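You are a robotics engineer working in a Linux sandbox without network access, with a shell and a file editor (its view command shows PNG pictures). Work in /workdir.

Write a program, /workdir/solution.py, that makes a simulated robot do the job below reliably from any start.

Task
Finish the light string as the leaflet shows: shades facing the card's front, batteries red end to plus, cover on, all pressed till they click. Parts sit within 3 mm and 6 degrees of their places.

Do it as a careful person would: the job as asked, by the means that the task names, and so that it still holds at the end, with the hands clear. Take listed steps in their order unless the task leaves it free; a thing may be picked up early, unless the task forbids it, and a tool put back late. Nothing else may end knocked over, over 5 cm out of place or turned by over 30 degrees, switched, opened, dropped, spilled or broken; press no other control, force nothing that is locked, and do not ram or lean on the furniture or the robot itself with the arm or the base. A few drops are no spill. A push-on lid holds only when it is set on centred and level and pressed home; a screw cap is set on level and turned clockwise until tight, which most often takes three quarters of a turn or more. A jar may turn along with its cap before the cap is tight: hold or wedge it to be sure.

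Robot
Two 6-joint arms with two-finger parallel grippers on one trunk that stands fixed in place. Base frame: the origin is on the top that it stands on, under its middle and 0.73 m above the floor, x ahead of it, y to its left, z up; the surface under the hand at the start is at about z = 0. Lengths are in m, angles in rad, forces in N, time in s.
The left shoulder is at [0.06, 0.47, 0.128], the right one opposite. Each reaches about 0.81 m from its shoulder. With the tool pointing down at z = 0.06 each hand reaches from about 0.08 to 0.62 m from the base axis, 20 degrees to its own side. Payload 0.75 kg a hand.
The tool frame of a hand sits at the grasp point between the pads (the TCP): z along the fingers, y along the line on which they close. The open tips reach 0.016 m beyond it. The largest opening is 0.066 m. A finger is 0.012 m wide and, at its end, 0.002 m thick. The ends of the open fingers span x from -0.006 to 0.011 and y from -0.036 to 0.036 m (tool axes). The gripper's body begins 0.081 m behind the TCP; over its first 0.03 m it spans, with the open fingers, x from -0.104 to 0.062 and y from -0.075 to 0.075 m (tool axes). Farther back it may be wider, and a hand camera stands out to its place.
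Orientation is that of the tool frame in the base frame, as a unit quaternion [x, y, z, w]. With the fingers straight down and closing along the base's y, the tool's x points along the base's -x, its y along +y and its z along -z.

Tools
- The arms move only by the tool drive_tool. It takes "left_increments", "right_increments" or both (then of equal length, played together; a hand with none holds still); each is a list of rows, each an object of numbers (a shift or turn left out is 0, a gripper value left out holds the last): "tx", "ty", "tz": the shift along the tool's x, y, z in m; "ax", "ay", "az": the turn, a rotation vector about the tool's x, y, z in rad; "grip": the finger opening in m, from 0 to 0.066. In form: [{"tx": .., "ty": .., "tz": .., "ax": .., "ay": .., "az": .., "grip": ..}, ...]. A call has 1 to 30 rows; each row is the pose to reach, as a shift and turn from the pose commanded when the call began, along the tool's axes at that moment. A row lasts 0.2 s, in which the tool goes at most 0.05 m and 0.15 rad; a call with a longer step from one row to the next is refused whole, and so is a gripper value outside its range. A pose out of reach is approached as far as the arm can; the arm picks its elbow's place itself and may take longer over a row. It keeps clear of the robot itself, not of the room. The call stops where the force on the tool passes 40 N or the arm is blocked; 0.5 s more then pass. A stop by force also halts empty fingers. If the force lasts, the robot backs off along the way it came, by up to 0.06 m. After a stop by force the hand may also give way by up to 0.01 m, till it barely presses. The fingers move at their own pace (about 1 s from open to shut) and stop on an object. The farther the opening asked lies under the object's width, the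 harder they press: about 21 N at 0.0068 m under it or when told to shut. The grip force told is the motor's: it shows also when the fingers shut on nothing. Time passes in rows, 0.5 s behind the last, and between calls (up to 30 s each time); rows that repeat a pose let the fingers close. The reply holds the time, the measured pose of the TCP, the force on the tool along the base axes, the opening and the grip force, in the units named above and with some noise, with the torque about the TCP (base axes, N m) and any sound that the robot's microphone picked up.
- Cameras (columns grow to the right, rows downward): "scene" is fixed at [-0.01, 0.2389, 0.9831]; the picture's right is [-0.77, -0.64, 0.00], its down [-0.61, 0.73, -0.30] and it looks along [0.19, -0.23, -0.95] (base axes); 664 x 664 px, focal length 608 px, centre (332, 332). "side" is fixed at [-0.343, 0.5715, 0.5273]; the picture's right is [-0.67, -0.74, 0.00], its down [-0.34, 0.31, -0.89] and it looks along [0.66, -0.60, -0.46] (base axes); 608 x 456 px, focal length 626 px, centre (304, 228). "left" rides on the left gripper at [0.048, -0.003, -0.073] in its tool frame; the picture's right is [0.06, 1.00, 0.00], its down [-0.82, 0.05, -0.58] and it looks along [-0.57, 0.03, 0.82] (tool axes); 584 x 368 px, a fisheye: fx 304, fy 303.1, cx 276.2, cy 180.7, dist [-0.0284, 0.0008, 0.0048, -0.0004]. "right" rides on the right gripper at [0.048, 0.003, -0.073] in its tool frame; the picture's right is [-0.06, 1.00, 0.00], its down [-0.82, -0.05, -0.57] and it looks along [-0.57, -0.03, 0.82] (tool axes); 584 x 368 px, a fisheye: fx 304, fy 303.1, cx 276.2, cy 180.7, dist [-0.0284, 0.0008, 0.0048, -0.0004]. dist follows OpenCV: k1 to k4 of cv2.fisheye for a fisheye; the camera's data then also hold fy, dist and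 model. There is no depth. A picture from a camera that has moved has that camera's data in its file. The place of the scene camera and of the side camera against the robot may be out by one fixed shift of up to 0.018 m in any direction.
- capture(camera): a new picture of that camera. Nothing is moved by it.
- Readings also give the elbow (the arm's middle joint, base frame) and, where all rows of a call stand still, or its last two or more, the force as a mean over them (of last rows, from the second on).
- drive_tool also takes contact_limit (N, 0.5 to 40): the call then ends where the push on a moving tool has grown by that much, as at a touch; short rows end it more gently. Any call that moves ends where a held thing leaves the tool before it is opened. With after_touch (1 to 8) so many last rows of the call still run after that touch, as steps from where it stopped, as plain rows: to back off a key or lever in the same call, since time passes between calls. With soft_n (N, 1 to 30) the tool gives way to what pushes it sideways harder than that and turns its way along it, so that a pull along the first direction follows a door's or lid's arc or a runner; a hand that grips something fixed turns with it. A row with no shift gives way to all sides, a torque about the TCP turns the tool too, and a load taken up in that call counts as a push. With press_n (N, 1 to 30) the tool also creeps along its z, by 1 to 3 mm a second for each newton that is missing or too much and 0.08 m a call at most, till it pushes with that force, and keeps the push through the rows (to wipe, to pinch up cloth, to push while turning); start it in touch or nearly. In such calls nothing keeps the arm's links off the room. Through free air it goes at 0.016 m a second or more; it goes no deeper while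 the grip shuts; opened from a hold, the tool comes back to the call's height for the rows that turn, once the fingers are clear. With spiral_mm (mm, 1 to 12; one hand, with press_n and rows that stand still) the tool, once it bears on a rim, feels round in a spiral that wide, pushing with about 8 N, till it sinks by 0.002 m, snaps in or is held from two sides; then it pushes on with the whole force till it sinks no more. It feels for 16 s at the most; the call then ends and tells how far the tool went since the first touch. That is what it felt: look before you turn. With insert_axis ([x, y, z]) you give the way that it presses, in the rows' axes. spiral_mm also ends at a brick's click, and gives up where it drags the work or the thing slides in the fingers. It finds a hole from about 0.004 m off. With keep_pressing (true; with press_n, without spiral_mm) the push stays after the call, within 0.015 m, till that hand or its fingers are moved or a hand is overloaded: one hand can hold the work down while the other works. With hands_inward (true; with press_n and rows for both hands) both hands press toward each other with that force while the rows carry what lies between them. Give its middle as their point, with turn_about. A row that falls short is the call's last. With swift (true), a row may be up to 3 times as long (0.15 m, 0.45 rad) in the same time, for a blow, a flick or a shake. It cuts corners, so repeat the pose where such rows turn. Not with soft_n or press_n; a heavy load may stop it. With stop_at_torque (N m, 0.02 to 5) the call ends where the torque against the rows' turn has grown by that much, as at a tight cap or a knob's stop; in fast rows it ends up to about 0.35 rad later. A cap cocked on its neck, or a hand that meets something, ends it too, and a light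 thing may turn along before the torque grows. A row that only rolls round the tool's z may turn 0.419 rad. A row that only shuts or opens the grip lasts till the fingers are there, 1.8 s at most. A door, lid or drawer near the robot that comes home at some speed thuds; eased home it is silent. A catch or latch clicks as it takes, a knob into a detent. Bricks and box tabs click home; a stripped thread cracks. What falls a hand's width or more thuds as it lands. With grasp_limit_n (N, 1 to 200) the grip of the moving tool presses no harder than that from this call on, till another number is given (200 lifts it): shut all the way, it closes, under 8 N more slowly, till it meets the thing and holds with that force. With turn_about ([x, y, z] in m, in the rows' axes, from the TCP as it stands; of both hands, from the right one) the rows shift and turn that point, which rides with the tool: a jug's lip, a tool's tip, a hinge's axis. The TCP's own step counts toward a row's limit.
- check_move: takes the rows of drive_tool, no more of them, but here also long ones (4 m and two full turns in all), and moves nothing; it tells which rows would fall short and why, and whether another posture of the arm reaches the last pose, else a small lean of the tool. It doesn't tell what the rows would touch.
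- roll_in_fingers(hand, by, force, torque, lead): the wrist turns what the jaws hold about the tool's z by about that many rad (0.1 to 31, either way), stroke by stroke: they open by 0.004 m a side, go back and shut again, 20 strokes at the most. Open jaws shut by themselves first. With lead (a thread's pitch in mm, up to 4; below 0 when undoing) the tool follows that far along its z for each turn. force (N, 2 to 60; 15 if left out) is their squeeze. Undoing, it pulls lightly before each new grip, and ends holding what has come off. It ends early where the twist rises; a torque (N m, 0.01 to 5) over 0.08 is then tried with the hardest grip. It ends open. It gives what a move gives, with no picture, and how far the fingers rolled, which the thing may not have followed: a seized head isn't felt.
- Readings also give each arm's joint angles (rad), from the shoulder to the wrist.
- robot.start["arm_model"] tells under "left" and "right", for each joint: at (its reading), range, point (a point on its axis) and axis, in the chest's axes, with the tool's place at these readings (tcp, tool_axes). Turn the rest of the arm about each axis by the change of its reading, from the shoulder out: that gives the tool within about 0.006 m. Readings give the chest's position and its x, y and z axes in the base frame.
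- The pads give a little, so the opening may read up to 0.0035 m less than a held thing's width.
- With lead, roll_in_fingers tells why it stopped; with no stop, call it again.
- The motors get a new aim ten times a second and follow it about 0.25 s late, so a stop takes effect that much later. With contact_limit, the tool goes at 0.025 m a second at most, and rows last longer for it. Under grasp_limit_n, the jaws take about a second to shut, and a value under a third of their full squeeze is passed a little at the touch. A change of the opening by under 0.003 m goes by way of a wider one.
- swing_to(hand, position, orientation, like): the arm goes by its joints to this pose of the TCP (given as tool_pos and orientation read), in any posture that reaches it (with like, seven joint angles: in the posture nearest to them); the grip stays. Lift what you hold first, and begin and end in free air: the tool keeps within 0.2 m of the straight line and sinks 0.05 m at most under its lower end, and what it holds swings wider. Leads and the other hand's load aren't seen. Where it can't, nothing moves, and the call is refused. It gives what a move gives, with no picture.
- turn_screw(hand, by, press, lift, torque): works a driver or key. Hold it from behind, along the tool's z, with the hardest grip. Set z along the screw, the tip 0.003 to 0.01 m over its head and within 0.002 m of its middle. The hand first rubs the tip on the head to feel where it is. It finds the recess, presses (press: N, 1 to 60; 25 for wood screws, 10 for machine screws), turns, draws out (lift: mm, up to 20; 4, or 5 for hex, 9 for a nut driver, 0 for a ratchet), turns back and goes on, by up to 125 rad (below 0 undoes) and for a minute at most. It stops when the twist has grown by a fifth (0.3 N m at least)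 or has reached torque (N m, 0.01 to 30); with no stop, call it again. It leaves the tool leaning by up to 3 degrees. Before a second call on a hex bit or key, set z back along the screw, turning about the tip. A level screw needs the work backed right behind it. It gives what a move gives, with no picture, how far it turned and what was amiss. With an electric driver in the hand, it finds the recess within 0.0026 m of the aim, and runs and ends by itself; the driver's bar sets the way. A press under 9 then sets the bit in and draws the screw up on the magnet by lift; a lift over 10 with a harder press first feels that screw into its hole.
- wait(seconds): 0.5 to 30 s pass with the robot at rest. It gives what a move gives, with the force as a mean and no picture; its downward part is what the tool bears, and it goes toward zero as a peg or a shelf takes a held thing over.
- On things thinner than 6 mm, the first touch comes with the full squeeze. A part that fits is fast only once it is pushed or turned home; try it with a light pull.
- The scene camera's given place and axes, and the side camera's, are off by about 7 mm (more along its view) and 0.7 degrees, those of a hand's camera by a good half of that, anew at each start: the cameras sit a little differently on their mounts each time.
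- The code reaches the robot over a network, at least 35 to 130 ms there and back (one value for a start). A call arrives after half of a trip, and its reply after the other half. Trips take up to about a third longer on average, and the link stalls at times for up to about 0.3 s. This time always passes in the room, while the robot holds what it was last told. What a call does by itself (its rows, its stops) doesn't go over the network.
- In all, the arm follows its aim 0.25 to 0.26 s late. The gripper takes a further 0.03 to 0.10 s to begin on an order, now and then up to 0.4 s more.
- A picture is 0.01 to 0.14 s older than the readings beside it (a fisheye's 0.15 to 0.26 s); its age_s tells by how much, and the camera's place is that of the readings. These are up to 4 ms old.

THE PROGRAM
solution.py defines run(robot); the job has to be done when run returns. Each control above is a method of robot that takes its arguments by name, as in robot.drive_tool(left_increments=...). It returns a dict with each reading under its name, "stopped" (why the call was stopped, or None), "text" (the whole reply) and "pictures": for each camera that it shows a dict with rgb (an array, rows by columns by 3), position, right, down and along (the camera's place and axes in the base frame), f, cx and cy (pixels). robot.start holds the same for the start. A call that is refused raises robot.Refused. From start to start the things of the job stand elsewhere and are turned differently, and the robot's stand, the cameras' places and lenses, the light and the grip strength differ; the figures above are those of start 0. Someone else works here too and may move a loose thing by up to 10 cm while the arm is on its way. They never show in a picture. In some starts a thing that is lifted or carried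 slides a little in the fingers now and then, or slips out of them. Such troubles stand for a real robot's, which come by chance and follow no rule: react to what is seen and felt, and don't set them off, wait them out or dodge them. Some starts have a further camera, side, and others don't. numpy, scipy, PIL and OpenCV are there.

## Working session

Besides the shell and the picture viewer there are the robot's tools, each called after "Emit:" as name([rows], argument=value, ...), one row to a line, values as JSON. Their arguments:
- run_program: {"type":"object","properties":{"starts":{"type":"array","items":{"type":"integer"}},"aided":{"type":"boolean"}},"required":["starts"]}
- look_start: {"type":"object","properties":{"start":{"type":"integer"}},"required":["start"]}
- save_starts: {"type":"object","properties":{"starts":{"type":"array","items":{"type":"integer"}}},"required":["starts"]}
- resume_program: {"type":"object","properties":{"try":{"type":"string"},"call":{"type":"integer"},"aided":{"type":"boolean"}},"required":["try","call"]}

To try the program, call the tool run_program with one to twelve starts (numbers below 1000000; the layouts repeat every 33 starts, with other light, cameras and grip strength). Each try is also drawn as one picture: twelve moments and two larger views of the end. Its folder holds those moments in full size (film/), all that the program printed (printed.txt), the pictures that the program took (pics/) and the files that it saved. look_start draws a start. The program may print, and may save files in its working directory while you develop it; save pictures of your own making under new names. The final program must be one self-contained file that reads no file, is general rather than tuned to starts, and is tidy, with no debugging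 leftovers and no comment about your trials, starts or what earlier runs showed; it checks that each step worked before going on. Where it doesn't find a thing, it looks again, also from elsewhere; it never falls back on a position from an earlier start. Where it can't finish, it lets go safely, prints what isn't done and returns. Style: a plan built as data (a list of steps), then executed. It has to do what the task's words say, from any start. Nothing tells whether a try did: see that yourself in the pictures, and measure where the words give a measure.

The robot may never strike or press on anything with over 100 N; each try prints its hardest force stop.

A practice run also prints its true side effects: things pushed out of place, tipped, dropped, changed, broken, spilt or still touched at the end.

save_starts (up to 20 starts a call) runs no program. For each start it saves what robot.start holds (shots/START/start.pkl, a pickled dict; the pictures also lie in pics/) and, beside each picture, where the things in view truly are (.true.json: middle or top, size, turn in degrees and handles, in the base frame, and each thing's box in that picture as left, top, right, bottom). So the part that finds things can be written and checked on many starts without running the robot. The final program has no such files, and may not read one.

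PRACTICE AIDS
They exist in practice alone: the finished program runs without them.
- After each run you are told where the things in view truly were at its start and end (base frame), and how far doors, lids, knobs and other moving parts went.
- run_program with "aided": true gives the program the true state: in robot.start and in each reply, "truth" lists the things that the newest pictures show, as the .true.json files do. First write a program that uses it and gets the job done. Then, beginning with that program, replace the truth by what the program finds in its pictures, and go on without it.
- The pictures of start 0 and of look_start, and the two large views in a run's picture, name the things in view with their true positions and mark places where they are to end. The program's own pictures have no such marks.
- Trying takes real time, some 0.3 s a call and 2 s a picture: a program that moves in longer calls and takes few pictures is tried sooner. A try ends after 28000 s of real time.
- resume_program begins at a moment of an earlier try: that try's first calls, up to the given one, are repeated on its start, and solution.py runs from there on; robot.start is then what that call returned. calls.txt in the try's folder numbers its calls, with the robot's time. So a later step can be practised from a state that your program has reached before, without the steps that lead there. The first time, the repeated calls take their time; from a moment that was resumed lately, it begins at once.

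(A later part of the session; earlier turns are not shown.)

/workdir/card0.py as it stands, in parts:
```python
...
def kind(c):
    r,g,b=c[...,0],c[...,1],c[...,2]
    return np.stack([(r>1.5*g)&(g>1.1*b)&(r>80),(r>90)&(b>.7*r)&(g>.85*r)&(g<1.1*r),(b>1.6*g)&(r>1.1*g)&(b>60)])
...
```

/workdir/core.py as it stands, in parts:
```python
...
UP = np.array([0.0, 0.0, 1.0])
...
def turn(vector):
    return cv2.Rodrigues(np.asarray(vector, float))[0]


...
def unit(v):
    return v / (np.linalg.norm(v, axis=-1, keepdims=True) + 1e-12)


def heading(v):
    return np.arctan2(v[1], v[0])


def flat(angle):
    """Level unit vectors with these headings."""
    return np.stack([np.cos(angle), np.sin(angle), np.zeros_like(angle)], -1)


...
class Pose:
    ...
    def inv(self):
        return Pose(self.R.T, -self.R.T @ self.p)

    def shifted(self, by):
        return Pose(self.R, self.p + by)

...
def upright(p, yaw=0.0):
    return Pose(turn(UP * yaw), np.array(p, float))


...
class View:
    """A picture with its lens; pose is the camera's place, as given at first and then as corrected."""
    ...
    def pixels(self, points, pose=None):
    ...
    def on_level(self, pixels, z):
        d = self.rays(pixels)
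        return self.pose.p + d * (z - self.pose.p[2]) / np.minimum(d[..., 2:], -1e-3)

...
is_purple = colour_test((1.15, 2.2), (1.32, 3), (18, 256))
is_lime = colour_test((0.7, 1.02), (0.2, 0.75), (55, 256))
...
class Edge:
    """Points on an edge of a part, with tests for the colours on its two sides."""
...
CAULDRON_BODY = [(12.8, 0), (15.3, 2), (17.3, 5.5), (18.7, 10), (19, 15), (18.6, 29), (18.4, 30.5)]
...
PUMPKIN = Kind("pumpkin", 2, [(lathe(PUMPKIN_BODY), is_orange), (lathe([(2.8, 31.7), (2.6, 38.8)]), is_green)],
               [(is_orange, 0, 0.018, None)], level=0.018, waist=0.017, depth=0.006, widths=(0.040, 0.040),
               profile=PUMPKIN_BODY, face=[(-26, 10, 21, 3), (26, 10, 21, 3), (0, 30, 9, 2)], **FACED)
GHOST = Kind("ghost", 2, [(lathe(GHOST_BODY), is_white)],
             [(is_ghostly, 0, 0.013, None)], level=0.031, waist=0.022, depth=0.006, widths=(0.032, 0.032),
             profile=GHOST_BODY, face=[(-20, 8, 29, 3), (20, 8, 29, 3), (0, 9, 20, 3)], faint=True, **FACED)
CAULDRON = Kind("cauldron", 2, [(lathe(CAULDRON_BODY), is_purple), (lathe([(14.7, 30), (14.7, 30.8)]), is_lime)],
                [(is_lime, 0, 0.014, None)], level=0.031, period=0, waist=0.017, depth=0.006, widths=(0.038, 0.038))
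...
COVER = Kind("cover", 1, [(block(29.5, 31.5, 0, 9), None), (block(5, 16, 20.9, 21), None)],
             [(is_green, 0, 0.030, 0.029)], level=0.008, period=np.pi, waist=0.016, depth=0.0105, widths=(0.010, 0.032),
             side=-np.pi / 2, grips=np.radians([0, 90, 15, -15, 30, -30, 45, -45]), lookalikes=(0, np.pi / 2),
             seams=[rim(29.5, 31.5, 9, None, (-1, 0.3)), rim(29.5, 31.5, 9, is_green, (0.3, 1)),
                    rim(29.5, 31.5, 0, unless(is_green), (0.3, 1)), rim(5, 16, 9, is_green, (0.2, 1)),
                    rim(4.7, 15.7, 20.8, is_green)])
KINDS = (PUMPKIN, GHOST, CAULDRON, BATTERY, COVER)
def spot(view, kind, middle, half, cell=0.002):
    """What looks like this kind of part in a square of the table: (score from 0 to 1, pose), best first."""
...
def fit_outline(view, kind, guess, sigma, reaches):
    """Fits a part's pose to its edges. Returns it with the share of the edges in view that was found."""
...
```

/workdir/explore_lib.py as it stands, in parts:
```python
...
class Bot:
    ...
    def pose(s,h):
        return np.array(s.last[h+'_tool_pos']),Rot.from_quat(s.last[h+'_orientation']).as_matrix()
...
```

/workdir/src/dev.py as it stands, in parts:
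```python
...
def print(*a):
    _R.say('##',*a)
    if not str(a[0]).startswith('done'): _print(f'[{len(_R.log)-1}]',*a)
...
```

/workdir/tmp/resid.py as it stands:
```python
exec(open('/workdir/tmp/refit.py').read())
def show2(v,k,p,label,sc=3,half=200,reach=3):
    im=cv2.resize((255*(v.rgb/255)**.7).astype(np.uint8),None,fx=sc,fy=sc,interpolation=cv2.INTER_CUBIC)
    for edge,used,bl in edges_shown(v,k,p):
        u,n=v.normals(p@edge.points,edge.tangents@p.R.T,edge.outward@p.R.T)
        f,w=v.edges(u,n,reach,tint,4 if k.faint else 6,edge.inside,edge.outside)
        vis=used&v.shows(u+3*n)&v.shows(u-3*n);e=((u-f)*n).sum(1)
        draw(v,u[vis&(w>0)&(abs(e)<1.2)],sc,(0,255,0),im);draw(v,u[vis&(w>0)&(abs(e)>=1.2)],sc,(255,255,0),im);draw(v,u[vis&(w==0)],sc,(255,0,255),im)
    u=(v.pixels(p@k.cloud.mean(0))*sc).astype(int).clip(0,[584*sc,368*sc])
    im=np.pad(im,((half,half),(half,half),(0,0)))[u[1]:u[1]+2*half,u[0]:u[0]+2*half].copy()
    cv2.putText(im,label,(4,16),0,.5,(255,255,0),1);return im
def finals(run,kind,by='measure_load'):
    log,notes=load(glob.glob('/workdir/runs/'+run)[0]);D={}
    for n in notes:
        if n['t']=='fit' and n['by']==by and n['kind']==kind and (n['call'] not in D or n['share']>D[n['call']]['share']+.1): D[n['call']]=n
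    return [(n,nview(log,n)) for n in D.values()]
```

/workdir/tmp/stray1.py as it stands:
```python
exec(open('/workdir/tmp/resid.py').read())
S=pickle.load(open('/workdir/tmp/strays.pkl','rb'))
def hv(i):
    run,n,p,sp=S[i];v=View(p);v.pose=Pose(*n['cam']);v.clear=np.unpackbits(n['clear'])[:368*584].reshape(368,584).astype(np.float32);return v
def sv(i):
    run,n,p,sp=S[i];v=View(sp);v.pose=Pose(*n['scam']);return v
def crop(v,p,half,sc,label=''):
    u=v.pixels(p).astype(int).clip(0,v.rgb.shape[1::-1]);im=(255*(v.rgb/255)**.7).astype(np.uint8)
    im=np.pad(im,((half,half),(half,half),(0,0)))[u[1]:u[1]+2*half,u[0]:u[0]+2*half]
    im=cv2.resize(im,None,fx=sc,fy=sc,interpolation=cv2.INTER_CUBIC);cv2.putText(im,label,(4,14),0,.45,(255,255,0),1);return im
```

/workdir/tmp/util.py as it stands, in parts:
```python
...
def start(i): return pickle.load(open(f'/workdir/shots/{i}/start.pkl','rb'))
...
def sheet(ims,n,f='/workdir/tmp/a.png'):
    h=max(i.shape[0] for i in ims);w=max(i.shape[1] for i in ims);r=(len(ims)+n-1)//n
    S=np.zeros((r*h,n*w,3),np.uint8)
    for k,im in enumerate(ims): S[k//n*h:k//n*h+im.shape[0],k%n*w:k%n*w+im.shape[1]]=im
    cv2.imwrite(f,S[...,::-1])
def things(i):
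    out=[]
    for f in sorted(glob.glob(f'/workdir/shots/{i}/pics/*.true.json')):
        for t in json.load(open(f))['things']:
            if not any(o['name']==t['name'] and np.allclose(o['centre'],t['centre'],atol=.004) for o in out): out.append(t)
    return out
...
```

```bash
cd /workdir; cat > tmp/x.py <<'E'
exec(open('/workdir/tmp/stray1.py').read())
import core,time
K={k.name:k for k in KINDS}
def hidden(kind,points,eye):
    radii,heights=np.array(kind.profile).T/1000
    way=points[:,None]+unit(eye-points)[:,None]*np.arange(.003,.04,.002)[:,None]
    return (np.linalg.norm(way[...,:2],axis=-1)<np.interp(way[...,2],heights,radii,0,0)-.0015).any(1)
CAULDRON.profile=CAULDRON_BODY
CAULDRON.marks=[(lambda c:is_lime(c)|is_purple(c),0,.018,None)];CAULDRON.level=.02
r_=flat(np.arange(30)*np.pi/15)
for k,t in ((PUMPKIN,is_orange),(GHOST,is_white),(CAULDRON,is_purple)): k.seams=[Edge(r_*.0065,np.cross(UP,r_),-r_,t)]
_es=core.edges_shown
def es(view,kind,pose):
    eye=pose.inv()@view.pose.p
    for j,(e,u,b) in enumerate(_es(view,kind,pose)):
        yield e,(u&~hidden(kind,e.points,eye) if kind.profile and j else u),b
core.edges_shown=edges_shown=es
def resting(kind,view,seen,yaw,tilt,floor):
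    R=turn(UP*yaw)@turn([0,tilt,0]);mid=R@(UP*kind.cloud[:,2].max()/2)
    z=floor-(kind.cloud@R.T)[:,2].min()
    return Pose(R,view.on_level(view.pixels(seen+UP*kind.level),z+mid[2])-mid)
ims=[]
for i,(run,n,_,_) in enumerate(S):
    k=K[n['kind']]
    if not k.profile: continue
    v=hv(i);sp=spot(v,k,n['p'],.06)
    t=time.time();seen=sp[0][1].p*[1,1,0]
    up=fit_outline(v,k,upright(seen),[.003,.003,.001,.01,.01,.002],(16,8,4,2,2))
    H=[resting(k,v,seen,a,1.68,0) for a in np.arange(12)*np.pi/6]
    H=[h.shifted(h.R[:,2]*[1,1,0]*d) for h in H for d in (0,-.009,.009)]+[resting(k,v,seen,0,np.pi,0)]*(k is CAULDRON)
    F=sorted([fit_outline(v,k,h,[.04,.04,.2,.01,.01,.002],(16,8,4,2,2)) for h in H],key=lambda f:-f[1])
    G=[F[0]]
    for f in F:
        if all(f[0].R[:,2]@g[0].R[:,2]<.94 for g in G): G.append(f)
    d=lambda f:'%.2f t%3.0f b%4.0f'%(f[1],np.degrees(np.arccos(f[0].R[2,2].clip(-1,1))),np.degrees(heading(f[0].R[:,2])))
    print(i,k.name[:5],'%3d'%n['truth']['tilt'],'up %.2f |'%up[1],' | '.join(d(f) for f in G[:3]),(F[0][0]@(UP*k.extent[2]/2)-n['p'])*1000,'%.1fs'%(time.time()-t))
    if n['truth']['tilt']>5: ims.append(show2(v,k,F[0][0],f'{i} {F[0][1]:.2f}',2,110))
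sheet(ims,8)
E
rm -f tmp/a.png; python3 tmp/x.py
```

```text
0 pumpk  90 up 0.53 | 0.90 t 95 b   4 | 0.64 t 95 b-175 | 0.58 t 98 b 116 [ 0.62 -2.16  1.42] 0.5s
1 pumpk  90 up 0.54 | 0.94 t 96 b   4 | 0.70 t 95 b-171 | 0.64 t 93 b -74 [ 0.73 -2.92  1.21] 0.6s
2 ghost  96 up 0.50 | 0.78 t 97 b-130 | 0.62 t 96 b  33 | 0.49 t100 b  -4 [-0.06  1.13 -3.33] 0.4s
3 ghost  96 up 0.28 | 0.85 t 95 b-131 | 0.58 t 97 b-109 | 0.56 t 97 b -36 [-3.87  2.2  -2.41] 0.5s
4 cauld   0 up 0.83 | 0.42 t 97 b -31 | 0.41 t178 b  -4 | 0.35 t 92 b 150 [-1.3   0.29 -4.32] 0.7s
5 pumpk   0 up 0.84 | 0.77 t101 b  31 | 0.73 t 98 b  -3 | 0.72 t 99 b  73 [ 2.47  1.42 -6.83] 0.6s
6 pumpk   0 up 0.81 | 0.84 t 96 b 129 | 0.82 t101 b 158 | 0.78 t 93 b 105 [-3.02  2.54 -5.8 ] 0.6s
7 ghost  96 up 0.38 | 0.96 t 96 b-119 | 0.64 t 96 b  23 | 0.55 t101 b  78 [ 0.78 -1.63 -3.12] 0.5s
8 ghost  96 up 0.39 | 0.92 t 98 b-118 | 0.59 t 94 b  36 | 0.57 t 89 b  69 [ 3.14  0.83 -4.86] 0.5s
9 cauld   0 up 0.73 | 0.53 t 98 b -16 | 0.40 t 97 b -42 | 0.35 t 96 b  60 [-2.3   0.74  0.36] 0.7s
10 cauld   0 up 0.65 | 0.35 t 93 b-101 | 0.33 t 96 b  55 | 0.32 t 94 b  88 [ 1.72 15.75  5.57] 0.7s
15 pumpk  90 up 0.41 | 0.74 t 94 b 108 | 0.69 t 93 b -71 | 0.44 t102 b   2 [ 1.54 -1.13 -3.05] 0.6s
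16 pumpk  90 up 0.65 | 0.86 t 93 b 109 | 0.78 t 95 b -71 | 0.75 t100 b 132 [-0.15 -0.33 -1.17] 0.6s
17 ghost  96 up 0.38 | 0.95 t 95 b 161 | 0.63 t 93 b  -3 | 0.49 t 92 b  61 [ 0.45  0.75 -1.51] 0.5s
18 ghost  96 up 0.56 | 0.62 t106 b 163 | 0.61 t 95 b-105 | 0.55 t 94 b 144 [-13.19   3.82 -11.3 ] 0.5s
19 cauld 180 up 0.45 | 0.85 t179 b -13 | 0.67 t 99 b -29 | 0.44 t 97 b -52 [-0.99 -1.2  -1.73] 0.6s
20 cauld 180 up 0.40 | 0.82 t179 b  57 | 0.64 t 97 b 111 | 0.43 t101 b 136 [-0.3  -0.51 -1.2 ] 0.6s
21 pumpk   0 up 0.86 | 0.80 t 97 b  56 | 0.78 t101 b  81 | 0.74 t101 b  32 [-0.91  2.06 -5.19] 0.6s
22 pumpk   0 up 0.81 | 0.82 t 98 b 179 | 0.76 t 98 b 125 | 0.76 t 96 b-135 [-6.36  0.13 -5.09] 0.6s
23 ghost  96 up 0.37 | 0.91 t 95 b 113 | 0.59 t 95 b -43 | 0.53 t 94 b -74 [ 1.09  0.49 -3.17] 0.5s
24 ghost  96 up 0.46 | 0.82 t 97 b 112 | 0.61 t 96 b -86 | 0.54 t 94 b-154 [ 0.36  0.22 -2.53] 0.5s
25 cauld 180 up 0.41 | 0.82 t179 b  -1 | 0.61 t 97 b  33 | 0.44 t 98 b  58 [ 0.06  0.46 -0.42] 0.7s
26 cauld 180 up 0.35 | 0.74 t180 b 124 | 0.51 t 99 b 127 | 0.47 t100 b 151 [-1.28  0.81 -0.91] 0.7s
31 pumpk   0 up 0.88 | 0.81 t 95 b   3 | 0.79 t 97 b  27 | 0.77 t100 b -38 [ 1.76  0.39 -5.58] 0.6s
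32 pumpk   0 up 0.75 | 0.84 t104 b 126 | 0.80 t 97 b  85 | 0.78 t 97 b 170 [-3.69  3.41 -6.54] 0.6s
33 ghost   0 up 0.77 | 0.58 t 95 b 104 | 0.54 t 96 b-144 | 0.53 t 98 b -47 [ 14.71 -14.94  -7.92] 0.5s
34 ghost   0 up 0.78 | 0.49 t 96 b  81 | 0.44 t100 b -17 | 0.44 t 97 b-118 [ 1.03  8.   -4.36] 0.5s
35 cauld 180 up 0.45 | 0.83 t180 b  31 | 0.55 t 96 b   5 | 0.41 t 97 b  27 [ 0.84  0.39 -0.75] 0.6s
36 cauld 180 up 0.34 | 0.64 t179 b-160 | 0.44 t 98 b 126 | 0.35 t 98 b -60 [-1.11  0.93 -1.01] 0.7s
37 pumpk   0 up 0.90 | 0.79 t 99 b  29 | 0.77 t 97 b   2 | 0.77 t 97 b  59 [ 2.12  1.12 -3.47] 0.7s
38 pumpk   0 up 0.83 | 0.82 t 98 b 131 | 0.74 t100 b  88 | 0.72 t 96 b 158 [-2.64 -0.04 -3.77] 0.6s
39 ghost  96 up 0.40 | 0.59 t 98 b-123 | 0.58 t 97 b -60 | 0.43 t 98 b  94 [10.39 -2.29 -0.94] 0.5s
40 ghost  96 up 0.32 | 0.90 t 95 b -57 | 0.67 t 95 b-152 | 0.63 t 95 b  39 [-1.64 -0.52 -2.27] 0.5s
41 cauld   0 up 0.64 | 0.33 t 94 b  18 | 0.32 t 95 b -91 | 0.31 t 90 b-179 [11.31  1.84  4.65] 0.6s
42 cauld   0 up 0.39 | 0.29 t 97 b -60 | 0.17 t 97 b-143 | 0.17 t 99 b -38 [-10.57  18.1    2.95] 0.6s
47 pumpk 109 up 0.62 | 0.83 t108 b  22 | 0.75 t 93 b 134 | 0.74 t 92 b -48 [ 1.49  0.05 -1.61] 0.6s
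48 pumpk 109 up 0.67 | 0.79 t103 b  95 | 0.70 t 95 b -85 | 0.69 t 97 b 125 [-3.3   4.21 -1.99] 0.6s
```

View /workdir/tmp/a.png

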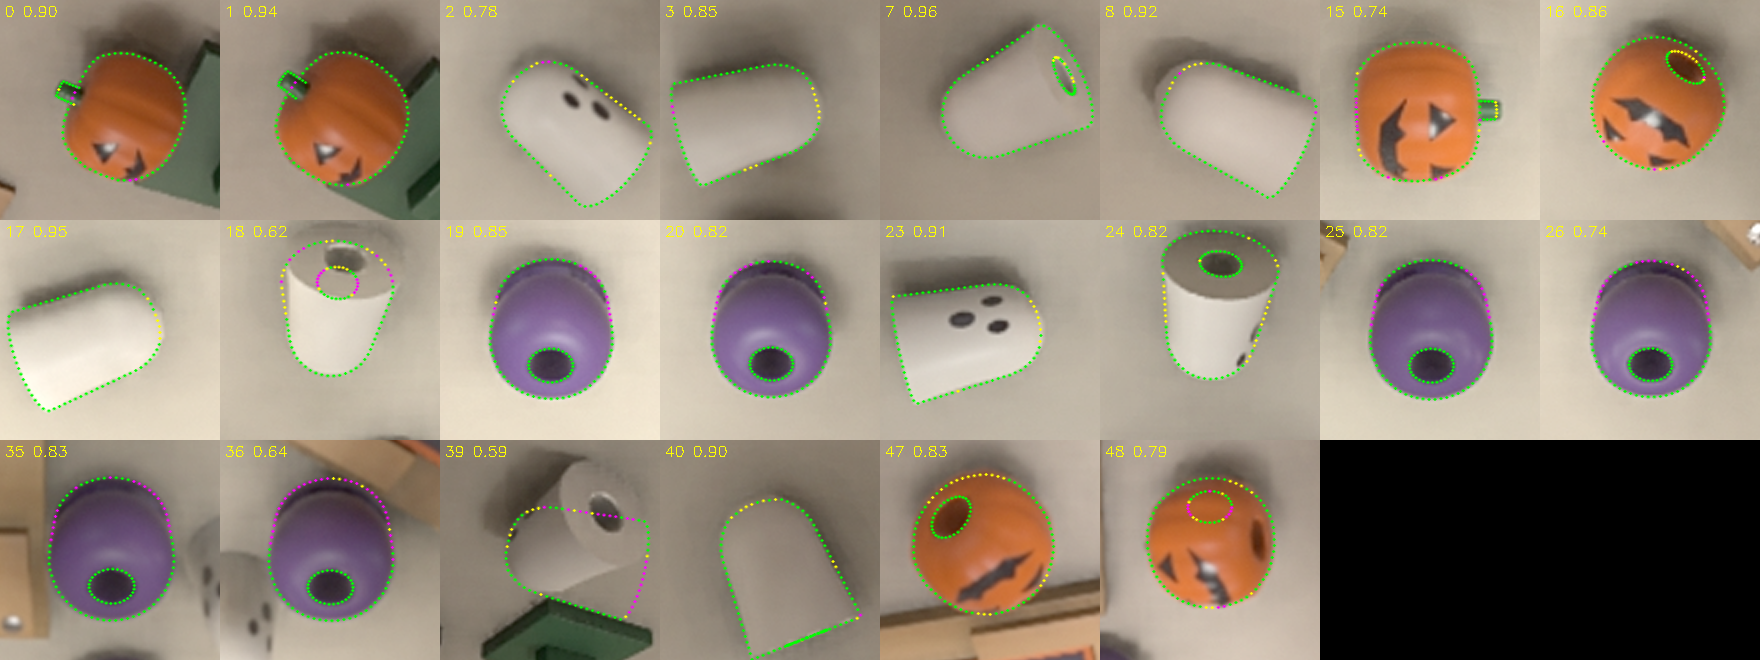

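```bash
cd /workdir; cat > tmp/x.py <<'E'
exec(open('/workdir/tmp/stray1.py').read())
import core,time
K={k.name:k for k in KINDS}
def resting(kind,view,seen,R,floor):
    mid=R@(UP*kind.cloud[:,2].max()/2)
    z=floor-(kind.cloud@R.T)[:,2].min()
    return Pose(R,view.on_level(view.pixels(seen+UP*kind.level),z+mid[2])-mid)
ims=[]
for i,(run,n,_,_) in enumerate(S):
    k=K[n['kind']]
    if k.name not in('battery','cover'): continue
    v=hv(i);sp=spot(v,k,n['p'],.08);ss=spot(sv(i),k,n['p'],.08)
    print(i,k.name,'tilt',n['truth']['tilt'],'yaw',n['truth']['yaw'],'scene',[('%.2f'%s,((p.p-n['p'])[:2]*1000).round()) for s,p in ss],'hand',[('%.2f'%s,((p.p-n['p'])[:2]*1000).round()) for s,p in sp])
    if not sp: continue
    t=time.time();g=min(sp,key=lambda s:np.linalg.norm(s[1].p-n['p']))[1];seen=g.p*[1,1,0]
    T=[np.zeros(3)]+[.35*flat(g.yaw+a) for a in np.arange(4)*np.pi/2]
    H=[resting(k,v,seen,turn(tl)@turn(UP*(g.yaw+a)),fl) for a in k.lookalikes for fl in (0,.012,.024) for tl in (T if k is COVER else T[:2]+T[3:4])]
    F=sorted([fit_outline(v,k,h,[.2,.2,.2,.01,.01,.008],(16,8,4,2,2)) for h in H],key=lambda f:-f[1])
    d=lambda f:'%.2f t%3.0f y%4.0f %s'%(f[1],np.degrees(np.arccos(f[0].R[2,2].clip(-1,1))),np.degrees(f[0].yaw),((f[0]@(UP*k.extent[2]/2)-n['p'])*1000).round())
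    print('     ',' | '.join(d(f) for f in F[:4]),'%.1fs'%(time.time()-t))
    ims.append(show2(v,k,F[0][0],f'{i} {F[0][1]:.2f}',2,150))
sheet(ims,6)
E
rm -f tmp/a.png; python3 tmp/x.py
```

```text
11 battery tilt 18 yaw -76.0 scene [('0.61', array([  2., -14.]))] hand [('0.82', array([ 10., -24.]))]
      0.97 t 15 y  15 [ 2. -3. -3.] | 0.97 t 15 y  15 [ 2. -3. -4.] | 0.97 t 12 y  15 [ 1. -0. -0.] | 0.97 t 15 y  15 [ 2. -3. -4.] 0.2s
12 battery tilt 18 yaw -76.0 scene [('0.61', array([  2., -14.]))] hand [('0.81', array([10., 16.]))]
      0.67 t  5 y  18 [  6.  11. -15.] | 0.67 t 10 y  15 [ 2.  3. -4.] | 0.63 t  0 y  22 [  5.   7. -12.] | 0.63 t  6 y  26 [  8.  13. -19.] 0.2s
13 cover tilt 30 yaw -75.0 scene [('0.86', array([ 4., -4.])), ('0.48', array([28.,  0.]))] hand [('0.38', array([12., -4.]))]
      0.84 t 30 y-165 [ 1. -0. -2.] | 0.84 t 30 y-165 [ 1. -0. -1.] | 0.83 t 30 y-165 [ 1. -0. -2.] | 0.83 t 30 y-165 [ 1. -0. -1.] 0.8s
14 cover tilt 30 yaw -75.0 scene [('0.86', array([ 4., -4.])), ('0.48', array([28.,  0.]))] hand [('0.47', array([ 2., 12.]))]
      0.65 t 30 y  15 [ 1.  1. -2.] | 0.63 t 30 y  15 [ 1.  1. -2.] | 0.60 t 33 y-254 [ 4.  4. -8.] | 0.59 t 33 y-254 [ 4.  4. -8.] 0.8s
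27 battery tilt 11 yaw -54.0 scene [('0.82', array([ 8., -8.]))] hand [('0.85', array([24.,  4.]))]
      0.94 t  4 y  34 [ 2.  1. -3.] | 0.94 t  3 y  35 [ 2.  1. -2.] | 0.94 t  3 y  34 [ 2.  1. -3.] | 0.94 t  1 y  36 [ 1.  1. -1.] 0.2s
28 battery tilt 11 yaw -54.0 scene [('0.82', array([ 8., -8.]))] hand [('0.65', array([-16.,  14.]))]
      0.66 t  7 y  35 [-10.  10. -15.] | 0.66 t  2 y  36 [-3.  4. -5.] | 0.66 t 21 y  32 [-11.  11. -19.] | 0.66 t 22 y  32 [-11.  11. -19.] 0.2s
29 cover tilt 14 yaw 110.0 scene [('0.96', array([ 2., -2.])), ('0.78', array([36., 80.]))] hand [('0.97', array([6., 2.])), ('0.44', array([42., 80.])), ('0.21', array([80., 70.]))]
      0.85 t 11 y-161 [-0.  1.  1.] | 0.85 t 11 y-161 [-0.  1.  1.] | 0.85 t 11 y-161 [-0.  1.  1.] | 0.85 t 11 y-161 [-0.  1.  1.] 0.8s
30 cover tilt 14 yaw 110.0 scene [('0.96', array([ 2., -2.])), ('0.78', array([36., 80.]))] hand [('0.77', array([-4.,  8.]))]
      0.96 t 13 y  21 [ 0.  0. -1.] | 0.95 t 13 y  21 [ 0.  0. -1.] | 0.95 t 13 y  21 [ 0.  0. -1.] | 0.95 t 13 y  21 [ 0.  0. -1.] 0.7s
43 battery tilt 23 yaw -98.0 scene [('0.50', array([-2., -4.])), ('0.50', array([-10., -66.])), ('0.47', array([ -6., -38.])), ('0.42', array([-4., 16.]))] hand [('1.00', array([-12., -62.])), ('0.91', array([4., 2.])), ('0.61', array([ -8., -38.]))]
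      0.96 t 17 y -10 [-0. -1.  2.] | 0.94 t 16 y -10 [-0. -1.  2.] | 0.90 t 13 y -11 [-1. -2.  4.] | 0.90 t 15 y -10 [-1. -2.  4.] 0.2s
44 battery tilt 23 yaw -98.0 scene [('0.50', array([-2., -4.])), ('0.50', array([-10., -66.])), ('0.47', array([ -6., -38.])), ('0.42', array([-4., 16.]))] hand [('0.96', array([-2.,  0.])), ('0.66', array([-10.,  20.])), ('0.56', array([ -8., -34.]))]
      0.85 t 14 y  -4 [1. 0. 0.] | 0.85 t 12 y  -2 [ 1. -1.  1.] | 0.85 t 13 y  -3 [ 1. -0.  1.] | 0.85 t 14 y  -3 [ 1. -0.  1.] 0.2s
45 cover tilt 15 yaw 114.0 scene [('0.57', array([22., 30.])), ('0.54', array([ 6., -8.]))] hand [('0.39', array([12., -4.])), ('0.31', array([40., -2.])), ('0.29', array([26., 40.]))]
      0.66 t 47 y  21 [  8.   1. -14.] | 0.62 t 47 y  20 [  7.   1. -14.] | 0.52 t 38 y  23 [-1. -1. -5.] | 0.49 t 32 y  18 [  4.  -1. -17.] 0.8s
46 cover tilt 15 yaw 114.0 scene [('0.57', array([22., 30.])), ('0.54', array([ 6., -8.]))] hand [('0.40', array([ 0., 10.])), ('0.26', array([18., 38.]))]
      0.69 t 14 y-156 [-2.  5. -2.] | 0.68 t 18 y-155 [ 1. -1. -1.] | 0.68 t 18 y-154 [ 1. -2. -1.] | 0.68 t 14 y-156 [-2.  5. -2.] 0.8s
```

View /workdir/tmp/a.png

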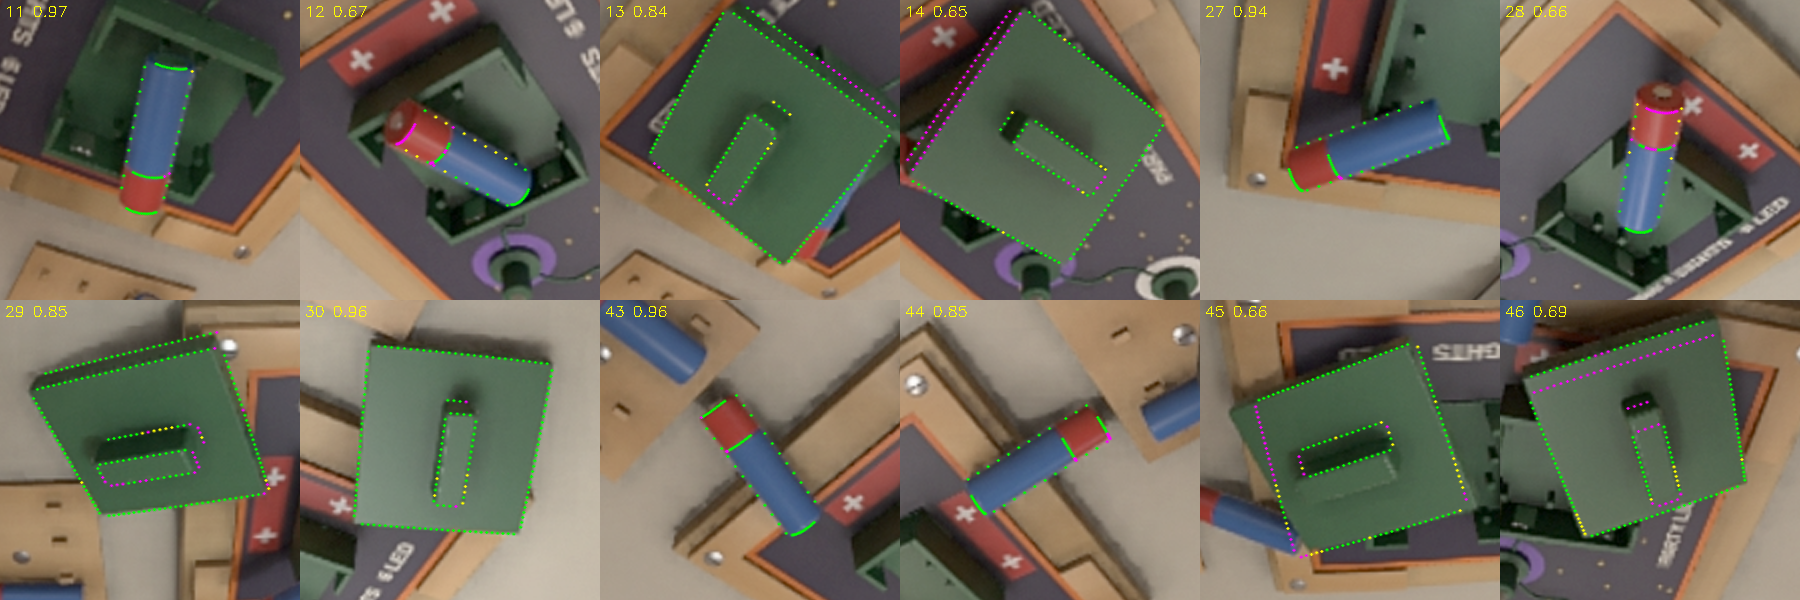

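```bash
cd /workdir; cat tmp/det.py | head -40; cat tmp/plan.py
```

```text
exec(open('tmp/util.py').read())
KN={'pumpkin shade':PUMPKIN,'ghost shade':GHOST,'cauldron shade':CAULDRON,'battery':BATTERY,'battery cover':COVER}
for i in range(40):
    st=start(i);v=View(st['pictures']['scene']);T=things(i)
    c=named(i,'card');c=np.array(c[0]['centre']) if c else np.array([.225,.04,0])
    s=f'{i}'
    for n,k in KN.items():
        F=spot(v,k,[.2,0],.56)
        F=[(a,p) for a,p in F if -.03<p.p[0]<c[0]+.24 and not(abs(p.p[:2]-c[:2])<[.08,.21]).all()]
        tr=[np.array(t['centre'])[:2] for t in T if t['name']==n]
        good=[];bad=[]
        for a,p in F:
            (good if tr and min(np.linalg.norm(p.p[:2]-t) for t in tr)<.03 else bad).append((a,p))
        s+=f" | {k.name[:3]} "+','.join(f'{a:.2f}' for a,p in good)+' '+' '.join(f'!{a:.2f}({p.p[0]-c[0]:.2f},{p.p[1]-c[1]:.2f})' for a,p in bad[:2] if a>.3)
    print(s)
exec(open('/workdir/tmp/util.py').read())
import time
K={'pumpkin shade':PUMPKIN,'ghost shade':GHOST,'cauldron shade':CAULDRON,'battery':BATTERY,'battery cover':COVER}
for i in (map(int,sys.argv[1:]) if sys.argv[1:] else range(33)):
    if not named(i,'card'): continue
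    t0=time.time()
    st=start(i);job=Job(Fake(st));job.can_work=lambda *a:True;c=named(i,'card')[0]['centre'];card=upright([c[0],c[1],CARD_TOP])
    L=named(i,'leaflet')[0];f=upright(np.array(L['centre'])*[1,1,0],np.radians(L['yaw']+90))@upright([-.088,0,0])
    room=job.room=Room(card,f);job.overview=View(st['pictures']['scene'])
    for t in things(i):
        if t['name'] in K: room.loose.append(Part(K[t['name']],upright([*t['centre'][:2],.004*(t['name']=='battery')],np.radians(t['yaw']+90)),studied=True,turned=True))
    out=[]
    for name,_,(kind,place,way) in PLAN[1:]:
        seat=card@upright(place);tool=(seat@kind.grasp()).shifted(UP*(CARRY-seat.p[2]))
        able=[a for a in job.nearest(seat.p) if room.allows(a,tool,margin=.004,bounds_only=True)]
        if not able: out.append('UNREACH');continue
        if not any(p.kind is kind for p in room.loose): out.append('-');continue
        part=job.choose(kind,able[0]);near=job.nearest(part.pose.p)[0]
        s=kind.name[:3]
        nv=len(list(islice(job.viewpoints(near,part.pose.p,lambda y:0),4)))
        if nv<4: s+=f'(views{nv})'
        ch=next(((a,d,g) for d,arms in((True,able),(False,job.nearest(part.pose.p))) for a in arms for g in job.grasps(a,part,d)),None)
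        room.loose.remove(part)
        if ch is None: out.append(s+' NOGRASP');continue
        a,d,(pose,(yw,pt,rl))=ch;g=kind.grasp(kind.squared(yw),pt)
        if rl: s+=f' roll{rl}'
        if not d:
            a.load=Part(kind,g.inv());pl=next(job.free_places(a,able[0]),None)
            s+=f':{a.name[0]}>{able[0].name[0]} y{np.degrees(yw):.0f} p{np.degrees(pt):.0f} '+('NOPLACE' if pl is None else f'{pl.p[:2]}');a.load=None
        room.fitted.append(Part(kind,seat));out.append(s)
    print(i,card.p[:2],' | '.join(out),'%.0fs'%(time.time()-t0))
```

```bash
cd /workdir; cat > tmp/x.py <<'E'
exec(open('/workdir/tmp/stray1.py').read())
both=lambda c:is_lime(c)|is_purple(c)
V=[(View(start(i)['pictures']['scene']),things(i)) for i in range(40)]
for test,r,lev in ((is_lime,.014,.031),(both,.018,.02),(both,.020,.02),(both,.022,.018)):
    k=CAULDRON;k.marks=[(test,0,r,None)];k.level=lev;G=[];B=[];E=[]
    for v,T in V:
        c=[t for t in T if 'card' in t['name']];c=np.array(c[0]['centre']) if c else np.array([.225,.04,0])
        F=[(a,p) for a,p in spot(v,k,[.2,0],.56) if -.03<p.p[0]<c[0]+.24 and not(abs(p.p[:2]-c[:2])<[.08,.21]).all()]
        tr=[np.array(t['centre'])[:2] for t in T if t['name']=='cauldron shade']
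        for a,p in F: (G if tr and min(np.linalg.norm(p.p[:2]-t) for t in tr)<.035 else B).append(a)
    H=[];Sc=[]
    for i,(run,n,_,_) in enumerate(S):
        if n['kind']=='cauldron':
            s=spot(hv(i),k,n['p'],.06);H.append(s[0][0] if s else 0);E.append(np.linalg.norm((s[0][1].p-n['p'])[:2])*1000 if s else 99)
            s=spot(sv(i),k,n['p'],.06);Sc.append(s[0][0] if s else 0)
    print(r,len(G),'good',np.sort(G)[:6],'med %.2f'%np.median(G),'bad',np.sort(B)[::-1][:5],'\n   hand',np.array(H),'\n   err',np.array(E).round(),'\n   scene',np.array(Sc))
E
python3 tmp/x.py
```

```text
0.014 78 good [0.31 0.39 0.5  0.68 0.75 0.94] med 0.99 bad [0.99 0.99 0.78 0.71 0.66] 
   hand [0.99 1.   1.   0.   0.   0.   0.   0.   0.   1.   1.  ] 
   err [ 6.  3.  2. 99. 99. 99. 99. 99. 99.  3.  0.] 
   scene [0.95 0.96 0.96 0.   0.   0.   0.   0.   0.   1.   1.  ]
0.018 77 good [0.29 0.42 0.42 0.56 0.57 0.59] med 0.70 bad [0.66 0.63 0.6  0.57 0.57] 
   hand [0.85 0.81 0.8  0.84 0.88 0.85 0.91 0.9  0.89 0.78 0.66] 
   err [2. 0. 3. 2. 0. 0. 3. 0. 3. 3. 3.] 
   scene [0.58 0.63 0.63 0.8  0.8  0.81 0.81 0.9  0.9  0.7  0.7 ]
0.02 77 good [0.23 0.23 0.34 0.46 0.47 0.49] med 0.61 bad [0.55 0.51 0.5  0.49 0.48] 
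   hand [0.86 0.85 0.83 0.85 0.85 0.85 0.88 0.89 0.86 0.84 0.69] 
   err [4. 2. 0. 3. 0. 2. 3. 0. 3. 2. 3.] 
   scene [0.47 0.51 0.51 0.68 0.68 0.67 0.67 0.79 0.79 0.61 0.61]
0.022 76 good [0.28 0.29 0.38 0.38 0.4  0.4 ] med 0.50 bad [0.46 0.43 0.42 0.41 0.4 ] 
   hand [0.81 0.83 0.77 0.81 0.79 0.81 0.81 0.82 0.79 0.82 0.66] 
   err [3. 2. 3. 3. 2. 2. 4. 0. 4. 3. 4.] 
   scene [0.39 0.42 0.42 0.55 0.55 0.56 0.56 0.66 0.66 0.5  0.5 ]
```

```bash
cd /workdir; cat tmp/t.sh; grep -n -i -B3 -A8 "stopped\|slipp\|left the\|no longer" runs/016_start14/trace.txt | cut -c1-220 | head -60; grep -h -i "stopped" runs/01[4-6]*/trace.txt | cut -c1-200 | sed 's/^\[[0-9]*\]//' | sort | uniq -c
```

```text
t () 
{ 
    awk -v a=$2 -v b=$3 '{n=substr($1,2)+0; if(n>=a&&n<=b)print}' runs/$1/trace.txt | grep -v "  card" | cut -c1-${4:-230}
}
200-[647]    locate True cauldron share 0.88 moved [-0.  -1.2  0.   1.2] at [217.8 357.9  -0.4]
201-[656]   lower False left 1.4 miss [-0.7  0.5 -1.4] z [27.9 25.7 23.2] Fz [2.  1.5 1.1]
202-[658]   grip 0 -> 0.0362 tool [222.2 355.7  24.3] Fz 1.5
203:[661]     ['stopped in row 1 (left hand): the held thing left the tool; the commanded pose is now the measured one']
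204:[661] ## fit a cauldron on bulb 3: the left hand was stopped: stopped in row 1 (left hand): the held thing left the tool; the commanded pose is now the measured one
205-[661] RECOVER
206-[663] STUDY left cauldron [244.4 264.5   0. ] yaw 0.0
207-[666]    card 21 [-2.   0.2  2.2  0.1 -0.2  0.2]
208-[666]    locate True cauldron share 0.72 moved [-0.   0.2  0.3 -1.7] at [244.6 264.8  -1.7]
209-[667] PICK cauldron [244.6 264.8  -1.7] yaw -0.0 left [244.6 264.8  -1.7] yaw -0.0 
210-[670]    card 70 [ 0.1  1.8 -0.3  0.1 -0.5  0.4]
211-[670]    locate True cauldron share 0.88 moved [ 0.  -0.9 -0.2  1.1] at [243.7 264.7  -0.6]
212-[676]   lower False left 2.0 miss [ 0.1  0.2 -2. ] z [25.4 23.7] Fz [1.9 2.8]
      1      ['stopped in row 1 (left hand): the held thing left the tool; the commanded pose is now the measured one']
      4      ['stopped in row 1 (right hand): the held thing left the tool; the commanded pose is now the measured one']
      1      ['stopped in row 11 (right hand): the held thing left the tool; the commanded pose is now the measured one']
      1      ['stopped in row 2 (right hand): the held thing left the tool; the commanded pose is now the measured one']
      1      ['stopped in row 23 (right hand): the held thing left the tool; the commanded pose is now the measured one']
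      1      ['stopped in row 4 (right hand): the held thing left the tool; the commanded pose is now the measured one']
      2      ['stopped in row 8 (right hand): the held thing left the tool; the commanded pose is now the measured one']
      1      ['stops so far: 1, the hardest at 47 N', 'stopped in row 1 (right hand): the force on the tool passed its limit at 47 N (the readings are from after the stop); the commanded pose is now the 
      1      ['stops so far: 2, the hardest at 47 N', 'stopped in row 3 (right hand): the force on the tool passed its limit at 41 N (the readings are from after the stop); the commanded pose is now the 
      1      ['stops so far: 3, the hardest at 47 N', 'stopped in row 1 (right hand): the force on the tool passed its limit at 47 N (the readings are from after the stop); the commanded pose is now the 
      2  ## carry battery: the right hand was stopped: stopped in row 1 (right hand): the held thing left the tool; the commanded pose is now the measured one
      1  ## carry battery: the right hand was stopped: stopped in row 8 (right hand): the held thing left the tool; the commanded pose is now the measured one
      1  ## carry cover: the right hand was stopped: out of reach
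      1  ## carry cover: the right hand was stopped: stopped in row 11 (right hand): the held thing left the tool; the commanded pose is now the measured one
      1  ## carry cover: the right hand was stopped: stopped in row 2 (right hand): the held thing left the tool; the commanded pose is now the measured one
      1  ## carry cover: the right hand was stopped: stopped in row 8 (right hand): the held thing left the tool; the commanded pose is now the measured one
      1  ## fit a cauldron on bulb 3: the left hand was stopped: out of reach
      1  ## fit a cauldron on bulb 3: the left hand was stopped: stopped in row 1 (left hand): the held thing left the tool; the commanded pose is now the measured one
      2  ## fit the cover: the right hand was stopped: stopped in row 1 (right hand): the force on the tool passed its limit at 47 N (the readings are from after the stop); the commanded pose is now the 
      1  ## fit the cover: the right hand was stopped: stopped in row 1 (right hand): the held thing left the tool; the commanded pose is now the measured one
      1  ## fit the cover: the right hand was stopped: stopped in row 23 (right hand): the held thing left the tool; the commanded pose is now the measured one
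      1  ## fit the cover: the right hand was stopped: stopped in row 3 (right hand): the force on the tool passed its limit at 41 N (the readings are from after the stop); the commanded pose is now the 
      1  ## fit the cover: the right hand was stopped: stopped in row 4 (right hand): the held thing left the tool; the commanded pose is now the measured one
      1  ## make the hands free: the right hand was stopped: stopped in row 1 (right hand): the held thing left the tool; the commanded pose is now the measured one
```

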